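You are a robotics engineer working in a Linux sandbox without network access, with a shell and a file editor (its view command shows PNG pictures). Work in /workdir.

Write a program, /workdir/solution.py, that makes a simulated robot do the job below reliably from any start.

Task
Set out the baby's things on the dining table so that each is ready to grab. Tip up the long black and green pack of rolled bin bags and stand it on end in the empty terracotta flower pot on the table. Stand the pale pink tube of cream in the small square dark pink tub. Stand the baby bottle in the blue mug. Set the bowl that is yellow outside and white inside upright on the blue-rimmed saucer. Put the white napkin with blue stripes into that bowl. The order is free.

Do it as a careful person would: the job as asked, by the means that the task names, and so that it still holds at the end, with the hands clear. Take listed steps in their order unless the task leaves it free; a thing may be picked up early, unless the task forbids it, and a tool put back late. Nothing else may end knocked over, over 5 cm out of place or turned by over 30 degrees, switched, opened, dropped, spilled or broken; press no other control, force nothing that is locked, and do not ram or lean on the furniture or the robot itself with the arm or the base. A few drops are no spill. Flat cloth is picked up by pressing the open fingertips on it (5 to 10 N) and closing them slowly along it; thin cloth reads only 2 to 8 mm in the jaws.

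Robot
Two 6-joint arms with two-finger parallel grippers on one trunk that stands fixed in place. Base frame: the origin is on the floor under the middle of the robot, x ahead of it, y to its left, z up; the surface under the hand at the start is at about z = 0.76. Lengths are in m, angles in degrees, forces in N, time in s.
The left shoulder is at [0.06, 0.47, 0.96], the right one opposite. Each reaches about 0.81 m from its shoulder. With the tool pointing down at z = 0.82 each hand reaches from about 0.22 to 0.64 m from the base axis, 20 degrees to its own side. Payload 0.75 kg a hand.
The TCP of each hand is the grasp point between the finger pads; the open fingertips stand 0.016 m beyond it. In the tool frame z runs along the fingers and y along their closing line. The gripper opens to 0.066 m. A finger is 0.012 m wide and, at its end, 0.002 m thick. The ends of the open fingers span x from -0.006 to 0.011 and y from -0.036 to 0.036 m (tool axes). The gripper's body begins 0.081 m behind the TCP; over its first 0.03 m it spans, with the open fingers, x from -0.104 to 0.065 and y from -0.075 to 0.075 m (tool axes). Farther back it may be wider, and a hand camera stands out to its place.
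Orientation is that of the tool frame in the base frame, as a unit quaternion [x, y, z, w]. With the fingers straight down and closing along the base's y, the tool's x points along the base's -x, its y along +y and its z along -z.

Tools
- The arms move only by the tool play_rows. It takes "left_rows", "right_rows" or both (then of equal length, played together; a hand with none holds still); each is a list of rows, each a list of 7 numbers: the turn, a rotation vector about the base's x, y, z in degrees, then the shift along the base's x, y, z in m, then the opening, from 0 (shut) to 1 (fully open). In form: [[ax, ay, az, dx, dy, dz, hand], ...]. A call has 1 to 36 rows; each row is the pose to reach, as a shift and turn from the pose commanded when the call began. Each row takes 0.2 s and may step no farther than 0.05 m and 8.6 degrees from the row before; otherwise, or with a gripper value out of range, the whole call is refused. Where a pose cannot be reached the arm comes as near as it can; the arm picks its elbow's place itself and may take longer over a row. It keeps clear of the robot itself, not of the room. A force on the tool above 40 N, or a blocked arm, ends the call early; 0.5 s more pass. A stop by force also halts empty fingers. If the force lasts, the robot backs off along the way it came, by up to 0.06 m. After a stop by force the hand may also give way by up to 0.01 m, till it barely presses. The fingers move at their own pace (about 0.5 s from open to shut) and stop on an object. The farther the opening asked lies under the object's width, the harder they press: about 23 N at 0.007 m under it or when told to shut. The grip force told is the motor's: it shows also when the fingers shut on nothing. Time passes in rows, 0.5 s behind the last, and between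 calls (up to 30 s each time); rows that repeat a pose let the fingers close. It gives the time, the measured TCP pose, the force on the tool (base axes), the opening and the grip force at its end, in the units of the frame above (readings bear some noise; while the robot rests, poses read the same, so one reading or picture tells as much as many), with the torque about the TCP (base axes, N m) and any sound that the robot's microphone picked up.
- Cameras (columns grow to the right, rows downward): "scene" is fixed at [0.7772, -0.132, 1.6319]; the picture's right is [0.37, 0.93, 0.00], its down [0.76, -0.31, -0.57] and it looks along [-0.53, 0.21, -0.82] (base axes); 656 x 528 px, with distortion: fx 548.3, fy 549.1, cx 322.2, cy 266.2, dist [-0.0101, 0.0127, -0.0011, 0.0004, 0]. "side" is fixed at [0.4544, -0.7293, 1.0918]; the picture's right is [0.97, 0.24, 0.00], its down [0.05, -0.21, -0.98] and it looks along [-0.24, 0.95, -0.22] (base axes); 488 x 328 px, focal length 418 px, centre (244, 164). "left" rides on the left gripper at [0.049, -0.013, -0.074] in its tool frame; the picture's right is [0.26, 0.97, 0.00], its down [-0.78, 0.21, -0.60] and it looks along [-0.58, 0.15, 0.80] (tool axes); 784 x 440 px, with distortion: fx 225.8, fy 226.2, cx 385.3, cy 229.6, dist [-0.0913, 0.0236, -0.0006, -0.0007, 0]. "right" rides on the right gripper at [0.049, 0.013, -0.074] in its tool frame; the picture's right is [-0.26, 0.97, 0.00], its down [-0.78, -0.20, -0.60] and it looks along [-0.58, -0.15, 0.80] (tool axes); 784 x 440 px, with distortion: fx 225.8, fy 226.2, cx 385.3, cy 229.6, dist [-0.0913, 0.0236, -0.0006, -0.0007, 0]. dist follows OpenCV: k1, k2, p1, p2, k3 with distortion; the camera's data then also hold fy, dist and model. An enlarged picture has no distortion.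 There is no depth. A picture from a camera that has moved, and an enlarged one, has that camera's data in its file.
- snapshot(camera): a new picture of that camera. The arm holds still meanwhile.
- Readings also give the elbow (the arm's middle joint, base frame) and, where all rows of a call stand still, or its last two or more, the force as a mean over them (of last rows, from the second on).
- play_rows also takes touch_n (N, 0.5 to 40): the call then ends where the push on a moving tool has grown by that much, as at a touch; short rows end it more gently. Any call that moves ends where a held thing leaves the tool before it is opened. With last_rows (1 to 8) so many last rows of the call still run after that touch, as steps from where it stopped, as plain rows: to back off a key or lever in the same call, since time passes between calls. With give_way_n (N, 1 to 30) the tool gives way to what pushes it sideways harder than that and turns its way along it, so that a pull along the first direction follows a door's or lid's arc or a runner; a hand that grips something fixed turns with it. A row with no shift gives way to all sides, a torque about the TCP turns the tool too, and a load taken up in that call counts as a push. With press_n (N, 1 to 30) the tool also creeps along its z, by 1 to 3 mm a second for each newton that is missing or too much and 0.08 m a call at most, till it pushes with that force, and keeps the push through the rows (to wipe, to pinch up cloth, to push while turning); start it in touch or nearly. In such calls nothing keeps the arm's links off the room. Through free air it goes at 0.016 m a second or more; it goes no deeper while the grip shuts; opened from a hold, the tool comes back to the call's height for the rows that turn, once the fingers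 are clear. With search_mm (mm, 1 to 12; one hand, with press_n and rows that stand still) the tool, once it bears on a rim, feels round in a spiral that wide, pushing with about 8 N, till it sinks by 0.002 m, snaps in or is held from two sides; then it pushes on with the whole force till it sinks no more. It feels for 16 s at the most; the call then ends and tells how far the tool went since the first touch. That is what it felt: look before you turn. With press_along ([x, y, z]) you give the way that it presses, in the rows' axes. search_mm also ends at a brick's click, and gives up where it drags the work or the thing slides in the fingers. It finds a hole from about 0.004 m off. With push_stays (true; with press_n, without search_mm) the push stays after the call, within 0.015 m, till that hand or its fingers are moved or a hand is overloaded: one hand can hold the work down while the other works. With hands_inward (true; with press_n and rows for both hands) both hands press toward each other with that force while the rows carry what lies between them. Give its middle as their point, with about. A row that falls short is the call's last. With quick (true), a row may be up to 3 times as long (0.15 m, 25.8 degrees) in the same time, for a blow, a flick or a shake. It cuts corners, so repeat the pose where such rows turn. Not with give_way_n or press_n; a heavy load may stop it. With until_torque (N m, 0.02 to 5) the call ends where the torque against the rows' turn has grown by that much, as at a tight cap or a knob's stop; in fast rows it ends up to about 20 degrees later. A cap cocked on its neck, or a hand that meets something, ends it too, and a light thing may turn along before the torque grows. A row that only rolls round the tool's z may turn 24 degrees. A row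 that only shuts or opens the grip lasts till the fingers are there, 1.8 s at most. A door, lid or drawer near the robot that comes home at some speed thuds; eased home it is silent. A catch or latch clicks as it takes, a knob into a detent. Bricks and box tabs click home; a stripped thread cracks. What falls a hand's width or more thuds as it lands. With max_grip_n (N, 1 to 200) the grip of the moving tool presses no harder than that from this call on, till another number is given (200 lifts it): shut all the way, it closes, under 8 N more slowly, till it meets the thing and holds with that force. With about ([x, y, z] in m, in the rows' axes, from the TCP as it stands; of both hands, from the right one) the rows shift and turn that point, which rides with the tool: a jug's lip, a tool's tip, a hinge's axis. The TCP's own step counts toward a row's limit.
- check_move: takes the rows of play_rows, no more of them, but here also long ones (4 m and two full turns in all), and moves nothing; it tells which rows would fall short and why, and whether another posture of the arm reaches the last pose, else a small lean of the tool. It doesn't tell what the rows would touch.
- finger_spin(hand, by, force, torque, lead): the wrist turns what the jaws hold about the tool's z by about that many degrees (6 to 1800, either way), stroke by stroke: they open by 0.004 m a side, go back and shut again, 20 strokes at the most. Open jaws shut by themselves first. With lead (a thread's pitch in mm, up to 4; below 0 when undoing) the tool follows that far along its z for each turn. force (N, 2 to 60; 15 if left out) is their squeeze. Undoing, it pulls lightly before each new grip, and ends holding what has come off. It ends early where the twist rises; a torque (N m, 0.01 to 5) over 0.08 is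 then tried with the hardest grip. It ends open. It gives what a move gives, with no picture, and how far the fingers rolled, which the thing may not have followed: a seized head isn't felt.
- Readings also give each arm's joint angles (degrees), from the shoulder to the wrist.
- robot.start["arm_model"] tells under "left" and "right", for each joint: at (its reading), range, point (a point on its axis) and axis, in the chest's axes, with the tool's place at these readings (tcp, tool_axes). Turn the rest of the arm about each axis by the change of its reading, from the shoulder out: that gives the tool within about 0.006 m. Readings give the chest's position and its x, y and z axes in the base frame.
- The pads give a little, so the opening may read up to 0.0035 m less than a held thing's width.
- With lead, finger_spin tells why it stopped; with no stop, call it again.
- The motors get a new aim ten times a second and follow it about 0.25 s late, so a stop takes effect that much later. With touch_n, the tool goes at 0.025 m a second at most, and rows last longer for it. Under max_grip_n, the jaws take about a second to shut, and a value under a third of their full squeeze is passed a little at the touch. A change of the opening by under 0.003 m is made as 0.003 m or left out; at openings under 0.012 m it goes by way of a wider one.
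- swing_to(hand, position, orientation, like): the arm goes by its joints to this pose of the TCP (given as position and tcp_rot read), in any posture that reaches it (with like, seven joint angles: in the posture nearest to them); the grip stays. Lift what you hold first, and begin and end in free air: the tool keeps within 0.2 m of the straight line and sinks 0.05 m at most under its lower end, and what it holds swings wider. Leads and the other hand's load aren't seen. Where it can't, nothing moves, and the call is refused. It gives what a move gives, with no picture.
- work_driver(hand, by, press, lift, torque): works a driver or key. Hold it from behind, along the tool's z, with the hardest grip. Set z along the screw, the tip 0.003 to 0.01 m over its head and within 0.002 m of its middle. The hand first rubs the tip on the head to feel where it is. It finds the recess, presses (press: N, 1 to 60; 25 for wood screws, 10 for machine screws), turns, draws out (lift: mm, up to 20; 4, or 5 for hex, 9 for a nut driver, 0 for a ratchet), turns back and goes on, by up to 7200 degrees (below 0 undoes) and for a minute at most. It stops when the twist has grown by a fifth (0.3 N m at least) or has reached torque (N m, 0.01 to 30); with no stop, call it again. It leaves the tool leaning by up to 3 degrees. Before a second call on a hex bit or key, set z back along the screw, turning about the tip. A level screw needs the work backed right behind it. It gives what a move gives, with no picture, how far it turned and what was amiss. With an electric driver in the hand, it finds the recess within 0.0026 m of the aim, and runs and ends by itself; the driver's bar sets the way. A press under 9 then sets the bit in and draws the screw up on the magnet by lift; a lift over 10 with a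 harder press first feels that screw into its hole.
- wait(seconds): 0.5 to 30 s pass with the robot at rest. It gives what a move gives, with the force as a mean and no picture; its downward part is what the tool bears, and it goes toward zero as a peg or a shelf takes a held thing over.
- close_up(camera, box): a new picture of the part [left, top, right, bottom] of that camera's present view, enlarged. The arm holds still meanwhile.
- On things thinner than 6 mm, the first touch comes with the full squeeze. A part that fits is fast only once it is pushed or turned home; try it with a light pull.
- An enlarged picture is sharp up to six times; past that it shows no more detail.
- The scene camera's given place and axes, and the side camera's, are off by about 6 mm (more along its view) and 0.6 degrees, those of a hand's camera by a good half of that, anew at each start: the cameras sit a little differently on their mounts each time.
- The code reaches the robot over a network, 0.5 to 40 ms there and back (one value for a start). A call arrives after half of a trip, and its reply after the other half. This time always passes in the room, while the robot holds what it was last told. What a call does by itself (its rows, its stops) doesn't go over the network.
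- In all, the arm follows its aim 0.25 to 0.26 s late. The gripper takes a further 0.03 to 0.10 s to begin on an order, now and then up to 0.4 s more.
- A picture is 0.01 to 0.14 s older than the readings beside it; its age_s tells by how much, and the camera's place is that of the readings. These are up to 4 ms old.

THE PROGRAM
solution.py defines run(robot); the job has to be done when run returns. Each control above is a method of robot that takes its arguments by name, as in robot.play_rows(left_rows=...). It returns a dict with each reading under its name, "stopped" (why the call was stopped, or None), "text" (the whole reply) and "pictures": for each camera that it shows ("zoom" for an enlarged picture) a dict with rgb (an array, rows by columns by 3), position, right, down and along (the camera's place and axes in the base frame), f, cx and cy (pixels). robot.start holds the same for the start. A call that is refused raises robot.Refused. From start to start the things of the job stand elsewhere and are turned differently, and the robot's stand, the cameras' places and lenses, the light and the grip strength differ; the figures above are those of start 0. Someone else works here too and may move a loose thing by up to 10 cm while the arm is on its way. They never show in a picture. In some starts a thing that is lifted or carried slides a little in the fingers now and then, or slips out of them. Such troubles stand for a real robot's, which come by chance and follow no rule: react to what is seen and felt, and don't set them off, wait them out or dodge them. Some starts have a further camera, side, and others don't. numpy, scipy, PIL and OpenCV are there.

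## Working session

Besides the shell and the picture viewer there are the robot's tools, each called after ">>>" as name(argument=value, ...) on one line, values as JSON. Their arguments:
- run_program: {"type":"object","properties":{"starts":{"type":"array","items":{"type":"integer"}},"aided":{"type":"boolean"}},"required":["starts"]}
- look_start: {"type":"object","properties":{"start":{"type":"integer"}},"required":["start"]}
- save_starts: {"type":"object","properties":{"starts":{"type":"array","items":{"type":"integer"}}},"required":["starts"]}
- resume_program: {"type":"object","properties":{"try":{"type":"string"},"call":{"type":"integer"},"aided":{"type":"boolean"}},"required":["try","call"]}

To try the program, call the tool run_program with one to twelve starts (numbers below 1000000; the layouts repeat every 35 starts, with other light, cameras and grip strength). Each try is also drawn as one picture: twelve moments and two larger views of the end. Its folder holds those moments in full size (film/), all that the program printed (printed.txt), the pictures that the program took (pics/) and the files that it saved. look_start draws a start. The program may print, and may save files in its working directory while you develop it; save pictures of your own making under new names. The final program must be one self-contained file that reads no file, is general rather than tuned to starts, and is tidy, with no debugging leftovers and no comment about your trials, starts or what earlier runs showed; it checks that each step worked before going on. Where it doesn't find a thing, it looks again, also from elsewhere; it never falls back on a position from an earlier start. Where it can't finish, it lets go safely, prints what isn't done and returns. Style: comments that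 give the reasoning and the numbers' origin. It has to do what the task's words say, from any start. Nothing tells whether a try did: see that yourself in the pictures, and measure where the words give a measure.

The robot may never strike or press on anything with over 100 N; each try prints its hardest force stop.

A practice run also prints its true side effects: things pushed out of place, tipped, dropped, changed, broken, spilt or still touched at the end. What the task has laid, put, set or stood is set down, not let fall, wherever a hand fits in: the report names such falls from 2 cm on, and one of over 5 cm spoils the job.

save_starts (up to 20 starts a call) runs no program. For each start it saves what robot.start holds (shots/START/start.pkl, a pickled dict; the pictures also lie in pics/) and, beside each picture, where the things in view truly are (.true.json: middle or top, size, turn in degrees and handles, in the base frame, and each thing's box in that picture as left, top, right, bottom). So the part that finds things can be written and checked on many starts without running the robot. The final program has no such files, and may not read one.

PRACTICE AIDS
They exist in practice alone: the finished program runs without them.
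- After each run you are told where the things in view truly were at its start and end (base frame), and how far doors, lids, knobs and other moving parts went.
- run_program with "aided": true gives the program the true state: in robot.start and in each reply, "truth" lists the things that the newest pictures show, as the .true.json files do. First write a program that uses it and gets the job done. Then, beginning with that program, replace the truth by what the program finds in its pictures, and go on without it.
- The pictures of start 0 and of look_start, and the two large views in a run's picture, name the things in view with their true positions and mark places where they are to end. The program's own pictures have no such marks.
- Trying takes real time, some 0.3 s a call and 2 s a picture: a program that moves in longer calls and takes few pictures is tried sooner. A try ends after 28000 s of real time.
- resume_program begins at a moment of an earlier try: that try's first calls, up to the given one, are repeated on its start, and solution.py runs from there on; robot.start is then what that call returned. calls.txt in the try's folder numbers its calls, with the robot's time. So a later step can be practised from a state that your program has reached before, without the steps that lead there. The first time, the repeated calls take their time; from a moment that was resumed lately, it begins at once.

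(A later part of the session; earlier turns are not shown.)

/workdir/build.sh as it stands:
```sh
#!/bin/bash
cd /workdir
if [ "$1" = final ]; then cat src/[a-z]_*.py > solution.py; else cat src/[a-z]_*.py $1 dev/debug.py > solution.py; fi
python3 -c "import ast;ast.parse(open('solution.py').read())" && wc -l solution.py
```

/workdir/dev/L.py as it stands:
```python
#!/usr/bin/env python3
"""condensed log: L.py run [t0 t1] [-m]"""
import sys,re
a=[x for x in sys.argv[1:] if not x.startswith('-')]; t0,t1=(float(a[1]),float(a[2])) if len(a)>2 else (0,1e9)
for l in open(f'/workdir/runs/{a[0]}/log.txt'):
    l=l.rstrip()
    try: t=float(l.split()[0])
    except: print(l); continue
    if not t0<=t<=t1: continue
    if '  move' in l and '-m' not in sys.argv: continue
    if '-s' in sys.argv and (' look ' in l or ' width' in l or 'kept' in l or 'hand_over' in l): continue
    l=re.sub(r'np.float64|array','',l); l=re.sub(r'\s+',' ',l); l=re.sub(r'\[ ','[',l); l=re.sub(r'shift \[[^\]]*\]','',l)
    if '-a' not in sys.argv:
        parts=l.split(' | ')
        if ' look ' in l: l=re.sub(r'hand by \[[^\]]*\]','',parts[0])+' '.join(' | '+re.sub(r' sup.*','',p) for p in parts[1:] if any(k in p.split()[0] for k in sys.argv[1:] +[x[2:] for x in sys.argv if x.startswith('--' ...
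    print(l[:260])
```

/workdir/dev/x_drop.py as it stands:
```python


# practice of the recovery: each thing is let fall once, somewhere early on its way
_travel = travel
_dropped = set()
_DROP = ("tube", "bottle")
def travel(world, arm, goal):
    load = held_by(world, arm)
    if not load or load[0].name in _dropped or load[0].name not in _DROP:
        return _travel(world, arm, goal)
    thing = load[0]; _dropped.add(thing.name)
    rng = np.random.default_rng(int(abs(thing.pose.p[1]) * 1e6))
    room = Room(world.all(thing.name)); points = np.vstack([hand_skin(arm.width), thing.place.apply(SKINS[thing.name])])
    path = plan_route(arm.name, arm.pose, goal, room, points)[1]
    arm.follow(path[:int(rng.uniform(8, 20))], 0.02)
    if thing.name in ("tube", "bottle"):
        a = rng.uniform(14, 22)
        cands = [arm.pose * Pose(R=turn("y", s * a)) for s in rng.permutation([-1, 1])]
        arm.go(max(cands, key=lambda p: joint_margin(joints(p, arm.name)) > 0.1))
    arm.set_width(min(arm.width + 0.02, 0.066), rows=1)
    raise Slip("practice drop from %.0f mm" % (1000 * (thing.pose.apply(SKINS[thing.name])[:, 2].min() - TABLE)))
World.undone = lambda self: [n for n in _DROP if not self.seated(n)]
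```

>>> run_program(starts=[57,59,44,58,55], aided=true)

```text
start 57: the program ran to its end; ended at 207 s after 161 calls; force stops 0; side effects: none; picture: runs/029_start57/film.png
truly, at the start (base frame, m): roll of bin bags middle [0.279, 0.11, 0.786], turned -90.0 degrees; flower pot top [0.453, 0.127, 0.767], turned 180.0 degrees; hand cream tube middle [0.33, -0.091, 0.815], turned 160.0 degrees; pink caddy top [0.368, -0.01, 0.764], turned -178.0 degrees; baby bottle middle [0.312, -0.16, 0.842], turned 156.0 degrees; tea mug top [0.457, -0.169, 0.765], turned 150.0 degrees; breakfast bowl middle [0.604, 0.065, 0.793], turned -6.0 degrees; saucer middle [0.32, 0.3, 0.769], turned -90.0 degrees; napkin middle [0.481, 0.371, 0.762], its own corners [[0.397, 0.42, 0.76], [0.397, 0.42, 0.761], [0.396, 0.419, 0.761], [0.397, 0.42, 0.761]], 28% lying open; tea mug middle [0.445, -0.162, 0.805], turned 150.0 degrees; sponge caddy middle [0.368, -0.01, 0.792], turned -178.0 degrees; flower pot middle [0.453, 0.127, 0.814], turned 180.0 degrees; tissue middle [0.425, 0.495, 0.837], its own corners [[0.336, 0.538, 0.828], [0.346, 0.431, 0.837], [0.514, 0.453, 0.828], [0.504, 0.558, 0.836]], 84% lying open; tissue box middle [0.425, 0.495, 0.794], turned -90.0 degrees; charm magnet middle [0.39, 0.644, 1.023], turned 0.0 degrees; charm magnet middle [0.325, 0.644, 1.042], turned 0.0 degrees
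truly, at the end (base frame, m): roll of bin bags middle [0.475, 0.129, 0.861], turned -179.0 degrees; flower pot top [0.453, 0.127, 0.767], turned 180.0 degrees; hand cream tube middle [0.37, -0.005, 0.819], turned -68.0 degrees; baby bottle middle [0.312, -0.16, 0.842], turned 156.0 degrees; tea mug top [0.457, -0.169, 0.765], turned 150.0 degrees; breakfast bowl middle [0.604, 0.065, 0.793], turned -6.0 degrees; saucer middle [0.32, 0.3, 0.769], turned -90.0 degrees; napkin middle [0.481, 0.371, 0.762], its own corners [[0.397, 0.42, 0.76], [0.397, 0.42, 0.761], [0.396, 0.419, 0.761], [0.397, 0.42, 0.761]], 28% lying open; charm magnet middle [0.27, 0.644, 1.023], turned 0.0 degrees; charm magnet middle [0.325, 0.644, 1.042], turned 0.0 degrees; tissue middle [0.425, 0.495, 0.837], its own corners [[0.336, 0.538, 0.828], [0.346, 0.431, 0.837], [0.514, 0.453, 0.828], [0.504, 0.558, 0.836]], 84% lying open; charm magnet middle [0.39, 0.644, 1.023], turned 0.0 degrees; tea towel middle [0.288, 0.706, 1.124], its own corners [[0.189, 0.643, 1.121], [0.196, 0.643, 1.123], [0.194, 0.645, 1.123], [0.193, 0.656, 1.126]], 27% lying open; tissue box middle [0.425, 0.495, 0.794], turned -90.0 degrees; tea mug middle [0.445, -0.162, 0.805], turned 150.0 degrees; flower pot middle [0.453, 0.127, 0.814], turned 180.0 degrees
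Trouble: stopped in row 6 (left hand): the held thing left the tool; the commanded pose is now the measured one
All five things are set out.

start 59: the program ran to its end; ended at 176 s after 130 calls; force stops 0; side effects: none; picture: runs/029_start59/film.png
truly, at the start (base frame, m): roll of bin bags middle [0.279, 0.11, 0.786], turned -90.0 degrees; flower pot top [0.385, 0.125, 0.767], turned -3.0 degrees; hand cream tube middle [0.306, -0.038, 0.815], turned 150.0 degrees; pink caddy top [0.402, -0.018, 0.764], turned 63.0 degrees; baby bottle middle [0.282, -0.135, 0.842], turned 19.0 degrees; tea mug top [0.484, -0.164, 0.765], turned 82.0 degrees; breakfast bowl middle [0.596, 0.062, 0.793], turned -116.0 degrees; saucer middle [0.32, 0.3, 0.769], turned -90.0 degrees; napkin middle [0.481, 0.371, 0.762], its own corners [[0.397, 0.42, 0.76], [0.397, 0.42, 0.761], [0.396, 0.419, 0.761], [0.397, 0.42, 0.761]], 28% lying open; flower pot middle [0.385, 0.125, 0.814], turned -3.0 degrees; sponge caddy middle [0.402, -0.018, 0.792], turned 63.0 degrees; tea mug middle [0.486, -0.15, 0.805], turned 82.0 degrees; tissue middle [0.425, 0.495, 0.837], its own corners [[0.336, 0.538, 0.828], [0.346, 0.431, 0.837], [0.514, 0.453, 0.828], [0.504, 0.558, 0.836]], 84% lying open; tissue box middle [0.425, 0.495, 0.794], turned -90.0 degrees; pompom toy middle [0.634, 0.391, 0.79]; charm magnet middle [0.325, 0.644, 1.042], turned 0.0 degrees
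truly, at the end (base frame, m): roll of bin bags middle [0.392, 0.105, 0.861], turned -57.0 degrees; flower pot top [0.385, 0.125, 0.767], turned -3.0 degrees; hand cream tube middle [0.405, -0.018, 0.819], turned 164.0 degrees; pink caddy top [0.402, -0.018, 0.764], turned 63.0 degrees; baby bottle middle [0.282, -0.135, 0.842], turned 19.0 degrees; tea mug top [0.484, -0.164, 0.765], turned 82.0 degrees; breakfast bowl middle [0.596, 0.062, 0.793], turned -116.0 degrees; saucer middle [0.32, 0.3, 0.769], turned -90.0 degrees; napkin middle [0.481, 0.371, 0.762], its own corners [[0.397, 0.42, 0.76], [0.397, 0.42, 0.761], [0.396, 0.419, 0.761], [0.397, 0.42, 0.761]], 28% lying open; charm magnet middle [0.27, 0.644, 1.023], turned 0.0 degrees; charm magnet middle [0.325, 0.644, 1.042], turned 0.0 degrees; tissue middle [0.425, 0.495, 0.837], its own corners [[0.336, 0.538, 0.828], [0.346, 0.431, 0.837], [0.514, 0.453, 0.828], [0.504, 0.558, 0.836]], 84% lying open; flower pot middle [0.385, 0.125, 0.814], turned -3.0 degrees; charm magnet middle [0.39, 0.644, 1.023], turned 0.0 degrees; tea towel middle [0.288, 0.706, 1.124], its own corners [[0.189, 0.643, 1.121], [0.196, 0.643, 1.123], [0.194, 0.645, 1.123], [0.193, 0.656, 1.126]], 27% lying open; tissue box middle [0.425, 0.495, 0.794], turned -90.0 degrees
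All five things are set out.

start 44: the program ran to its end; ended at 177 s after 146 calls; force stops 0; side effects: none; picture: runs/029_start44/film.png
truly, at the start (base frame, m): roll of bin bags middle [0.279, 0.16, 0.786], turned -90.0 degrees; flower pot top [0.502, 0.204, 0.767], turned -67.0 degrees; hand cream tube middle [0.343, 0.108, 0.815], turned -178.0 degrees; pink caddy top [0.405, 0.007, 0.764], turned -70.0 degrees; baby bottle middle [0.329, -0.112, 0.842], turned 115.0 degrees; tea mug top [0.419, -0.149, 0.765], turned 91.0 degrees; breakfast bowl middle [0.553, -0.066, 0.793], turned -6.0 degrees; saucer middle [0.314, 0.356, 0.769], turned -90.0 degrees; napkin middle [0.481, 0.421, 0.762], its own corners [[0.397, 0.47, 0.76], [0.397, 0.47, 0.761], [0.396, 0.469, 0.761], [0.397, 0.47, 0.761]], 28% lying open; tea mug middle [0.419, -0.135, 0.805], turned 91.0 degrees; sponge caddy middle [0.405, 0.007, 0.792], turned -70.0 degrees; flower pot middle [0.502, 0.204, 0.814], turned -67.0 degrees
truly, at the end (base frame, m): roll of bin bags middle [0.521, 0.192, 0.861], turned -37.0 degrees; flower pot top [0.502, 0.204, 0.767], turned -67.0 degrees; hand cream tube middle [0.409, 0.006, 0.819], turned 163.0 degrees; pink caddy top [0.405, 0.007, 0.764], turned -70.0 degrees; baby bottle middle [0.329, -0.112, 0.842], turned 115.0 degrees; tea mug top [0.419, -0.149, 0.765], turned 91.0 degrees; breakfast bowl middle [0.553, -0.066, 0.793], turned -6.0 degrees; saucer middle [0.314, 0.356, 0.769], turned -90.0 degrees; napkin middle [0.481, 0.421, 0.762], its own corners [[0.397, 0.47, 0.76], [0.397, 0.47, 0.761], [0.396, 0.469, 0.761], [0.397, 0.47, 0.761]], 28% lying open; charm magnet middle [0.27, 0.694, 1.023], turned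 0.0 degrees; charm magnet middle [0.325, 0.694, 1.042], turned 0.0 degrees; tea mug middle [0.419, -0.135, 0.805], turned 91.0 degrees; tissue middle [0.425, 0.545, 0.837], its own corners [[0.336, 0.588, 0.828], [0.346, 0.481, 0.837], [0.515, 0.503, 0.828], [0.505, 0.608, 0.836]], 84% lying open; charm magnet middle [0.39, 0.694, 1.023], turned 0.0 degrees; flower pot middle [0.502, 0.204, 0.814], turned -67.0 degrees; tissue box middle [0.425, 0.545, 0.794], turned -90.0 degrees
All five things are set out.

start 58: the program ran to its end; ended at 188 s after 149 calls; force stops 0; side effects: none; picture: runs/029_start58/film.png
truly, at the start (base frame, m): roll of bin bags middle [0.296, 0.076, 0.786], turned 81.0 degrees; flower pot top [0.41, 0.104, 0.767], turned -92.0 degrees; hand cream tube middle [0.309, -0.064, 0.815], turned 164.0 degrees; pink caddy top [0.429, -0.056, 0.764], turned 70.0 degrees; baby bottle middle [0.283, -0.158, 0.842], turned 99.0 degrees; tea mug top [0.382, -0.182, 0.765], turned -29.0 degrees; breakfast bowl middle [0.593, 0.14, 0.793], turned -110.0 degrees; saucer middle [0.306, 0.285, 0.769], turned -83.0 degrees; napkin middle [0.481, 0.371, 0.762], its own corners [[0.397, 0.42, 0.76], [0.397, 0.42, 0.761], [0.396, 0.419, 0.761], [0.397, 0.42, 0.761]], 28% lying open; flower pot middle [0.41, 0.104, 0.814], turned -92.0 degrees; tea mug middle [0.395, -0.189, 0.805], turned -29.0 degrees; sponge caddy middle [0.429, -0.056, 0.792], turned 70.0 degrees; tissue middle [0.425, 0.495, 0.837], its own corners [[0.336, 0.538, 0.828], [0.346, 0.431, 0.837], [0.514, 0.453, 0.828], [0.505, 0.558, 0.836]], 84% lying open; tissue box middle [0.425, 0.495, 0.794], turned -90.0 degrees; charm magnet middle [0.325, 0.644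, 1.042], turned 0.0 degrees; charm magnet middle [0.39, 0.644, 1.023], turned 0.0 degrees
truly, at the end (base frame, m): roll of bin bags middle [0.426, 0.087, 0.861], turned 128.0 degrees; hand cream tube middle [0.43, -0.054, 0.819], turned -173.0 degrees; baby bottle middle [0.283, -0.158, 0.842], turned 99.0 degrees; tea mug top [0.382, -0.182, 0.765], turned -29.0 degrees; breakfast bowl middle [0.593, 0.14, 0.793], turned -110.0 degrees; saucer middle [0.306, 0.285, 0.769], turned -83.0 degrees; napkin middle [0.481, 0.371, 0.762], its own corners [[0.397, 0.42, 0.76], [0.397, 0.42, 0.761], [0.396, 0.419, 0.761], [0.397, 0.42, 0.761]], 28% lying open; charm magnet middle [0.27, 0.644, 1.023], turned 0.0 degrees; charm magnet middle [0.325, 0.644, 1.042], turned 0.0 degrees; tea mug middle [0.395, -0.189, 0.805], turned -29.0 degrees; tissue middle [0.425, 0.495, 0.837], its own corners [[0.336, 0.538, 0.828], [0.346, 0.431, 0.837], [0.514, 0.453, 0.828], [0.505, 0.558, 0.836]], 84% lying open; charm magnet middle [0.39, 0.644, 1.023], turned 0.0 degrees; tea towel middle [0.288, 0.706, 1.124], its own corners [[0.189, 0.643, 1.121], [0.196, 0.643, 1.123], [0.194, 0.645, 1.123], [0.193, 0.656, 1.126]], 27% lying open; flower pot middle [0.41, 0.104, 0.814], turned -92.0 degrees; tissue box middle [0.425, 0.495, 0.794], turned -90.0 degrees; charm magnet middle [0.47, 0.644, 1.017], turned 0.0 degrees
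All five things are set out.

start 55: the program ran to its end; ended at 169 s after 138 calls; force stops 0; side effects: none; picture: runs/029_start55/film.png
truly, at the start (base frame, m): roll of bin bags middle [0.251, 0.124, 0.786], turned -91.0 degrees; flower pot top [0.427, 0.22, 0.767], turned -174.0 degrees; hand cream tube middle [0.253, -0.049, 0.815], turned 67.0 degrees; pink caddy top [0.359, 0.031, 0.764], turned -12.0 degrees; baby bottle middle [0.303, -0.154, 0.842], turned -118.0 degrees; tea mug top [0.449, -0.097, 0.765], turned 8.0 degrees; breakfast bowl middle [0.548, 0.061, 0.793], turned 14.0 degrees; saucer middle [0.26, 0.34, 0.769], turned -102.0 degrees; napkin middle [0.431, 0.421, 0.762], its own corners [[0.347, 0.47, 0.76], [0.347, 0.47, 0.761], [0.346, 0.469, 0.761], [0.347, 0.47, 0.761]], 28% lying open; tea mug middle [0.463, -0.095, 0.805], turned 8.0 degrees; sponge caddy middle [0.359, 0.031, 0.792], turned -12.0 degrees; flower pot middle [0.427, 0.22, 0.814], turned -174.0 degrees; tissue middle [0.375, 0.545, 0.837], its own corners [[0.286, 0.588, 0.828], [0.296, 0.481, 0.837], [0.464, 0.503, 0.828], [0.454, 0.608, 0.836]], 84% lying open; tissue box middle [0.375, 0.545, 0.794], turned -90.0 degrees; pompom toy middle [0.584, 0.441, 0.79]
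truly, at the end (base frame, m): roll of bin bags middle [0.407, 0.209, 0.86], turned 30.0 degrees; hand cream tube middle [0.36, 0.03, 0.819], turned 88.0 degrees; baby bottle middle [0.303, -0.154, 0.842], turned -118.0 degrees; tea mug top [0.449, -0.097, 0.765], turned 8.0 degrees; breakfast bowl middle [0.548, 0.061, 0.793], turned 14.0 degrees; saucer middle [0.26, 0.34, 0.769], turned -102.0 degrees; napkin middle [0.431, 0.421, 0.762], its own corners [[0.347, 0.47, 0.76], [0.347, 0.47, 0.761], [0.346, 0.469, 0.761], [0.347, 0.47, 0.761]], 28% lying open; flower pot middle [0.427, 0.22, 0.814], turned -174.0 degrees; tissue middle [0.375, 0.545, 0.837], its own corners [[0.286, 0.588, 0.828], [0.296, 0.481, 0.837], [0.464, 0.503, 0.828], [0.454, 0.608, 0.836]], 84% lying open; charm magnet middle [0.22, 0.694, 1.023], turned 0.0 degrees; charm magnet middle [0.275, 0.694, 1.042], turned 0.0 degrees; tissue box middle [0.375, 0.545, 0.794], turned -90.0 degrees; charm magnet middle [0.34, 0.694, 1.023], turned 0.0 degrees; sponge caddy middle [0.359, 0.031, 0.792], turned -12.0 degrees; tea towel middle [0.238, 0.756, 1.124], its own corners [[0.139, 0.693, 1.121], [0.146, 0.693, 1.123], [0.144, 0.695, 1.123], [0.143, 0.706, 1.126]], 27% lying open; tea mug middle [0.463, -0.095, 0.805], turned 8.0 degrees
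All five things are set out.
```

```bash
cd /workdir && for s in 57 59 44 58 55; do echo == $s; python3 dev/L.py 029_start$s 95 999 --pack | grep -A1 "width 66\|PLAN\|PRINT" | grep "PLAN\|PRINT\|look" | cut -c1-130 | tail -9; done
```

```text
== 57
102.9 #76 PLAN pack left cost 6.7 (([0.6, -26.4, -96.4]), ([0., 0., 143.]), ([-70.7, 0. , -70.7]), (0.066))
160.2 #118 look 20 left  [-0.4 -1.2 -0.6]  | pack* err [0.1 -1.1 -1.9] tilt 21/113 z 0.854 
160.2 #118 PLAN pack left cost 9.4 (([82.5, 39.6, -40.4]), ([0., 0., 143.]), ([-70.7, 0. , -70.7]), (0.066))
197.1 #153 look 27 left  [-0.5 -0.2 0. ]  | pack* err [0.3 -1.7 0.1] tilt 13/79 z 0.861 
206.0 #161 PRINT All five things are set out.
== 59
121.2 #86 look 14 left  [0.2 0.6 -0.4]  | pack* err [-1.3 3.1 -4.4] tilt 29/65 z 0.855 
121.2 #86 PLAN pack left cost 14.5 (([-3. , -1.6, -99.9]), ([0., 0., 143.]), ([-50. , 0. , -86.6]), (0.066))
132.4 #91 look 15 left  [-0.2 0.2 -0.7]  | pack* err [0.6 0.3 -0.1] tilt 28/65 z 0.855 
172.2 #130 PRINT All five things are set out.
== 44
119.2 #93 look 15 left  [-0.3 0.1 0.4]  | pack* err [0.3 -5.5 -1.1] tilt 21/67 z 0.856 
128.8 #101 PLAN pack left cost 8.8 (([4.1, -8.6, -99.5]), ([0., 0., 143.]), ([-50. , 0. , -86.6]), (0.066))
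135.9 #106 look 18 left  [-0.5 -1.8 0. ]  | pack* err [-0.1 0.6 0.3] tilt 26/67 z 0.856 
171.6 #139 look 24 left  [0. 0.8 -0.7]  | pack* err [0.7 -1.4 1.1] tilt 11/80 z 0.861 
176.6 #146 PRINT All five things are set out.
== 58
139.0 #105 look 18 left  [0.1 -0.4 -0.3]  | pack* err [-2.7 0.4 0.1] tilt 28/64 z 0.855 
139.0 #105 PLAN pack left cost 8.7 (([-2.3, -3.2, -99.9]), ([0., 0., 143.]), ([-50. , 0. , -86.6]), (0.066))
150.3 #110 look 19 left  [-0.5 0.5 -0.6]  | pack* err [-1.1 0.9 0. ] tilt 29/64 z 0.855 
183.0 #142 look 25 left  [0.5 -0.3 0.2]  | pack* err [0.5 -1.7 0.7] tilt 10/79 z 0.861 
187.7 #149 PRINT All five things are set out.
== 55
120.8 #94 look 16 left  [0.8 2. -1.6]  | pack* err [-2.6 -0.2 -2.1] tilt 21/113 z 0.853 
120.8 #94 PLAN pack left cost 10.0 (([15.4, 18.5, -97.1]), ([0., 0., 143.]), ([13.1, 0. , -99.1]), (0.066))
127.1 #99 look 17 left  [-2.5 -0.9 0.4]  | pack* err [-0.7 0.3 0.1] tilt 22/113 z 0.853 
157.2 #130 look 23 left  [-0.1 0.1 0.4]  | pack* err [-0.2 0. -0. ] tilt 9/100 z 0.860 
166.0 #138 PRINT All five things are set out.
```

```bash
cd /workdir && ./build.sh dev/x_drop.py
```

```text
1746 solution.py
```

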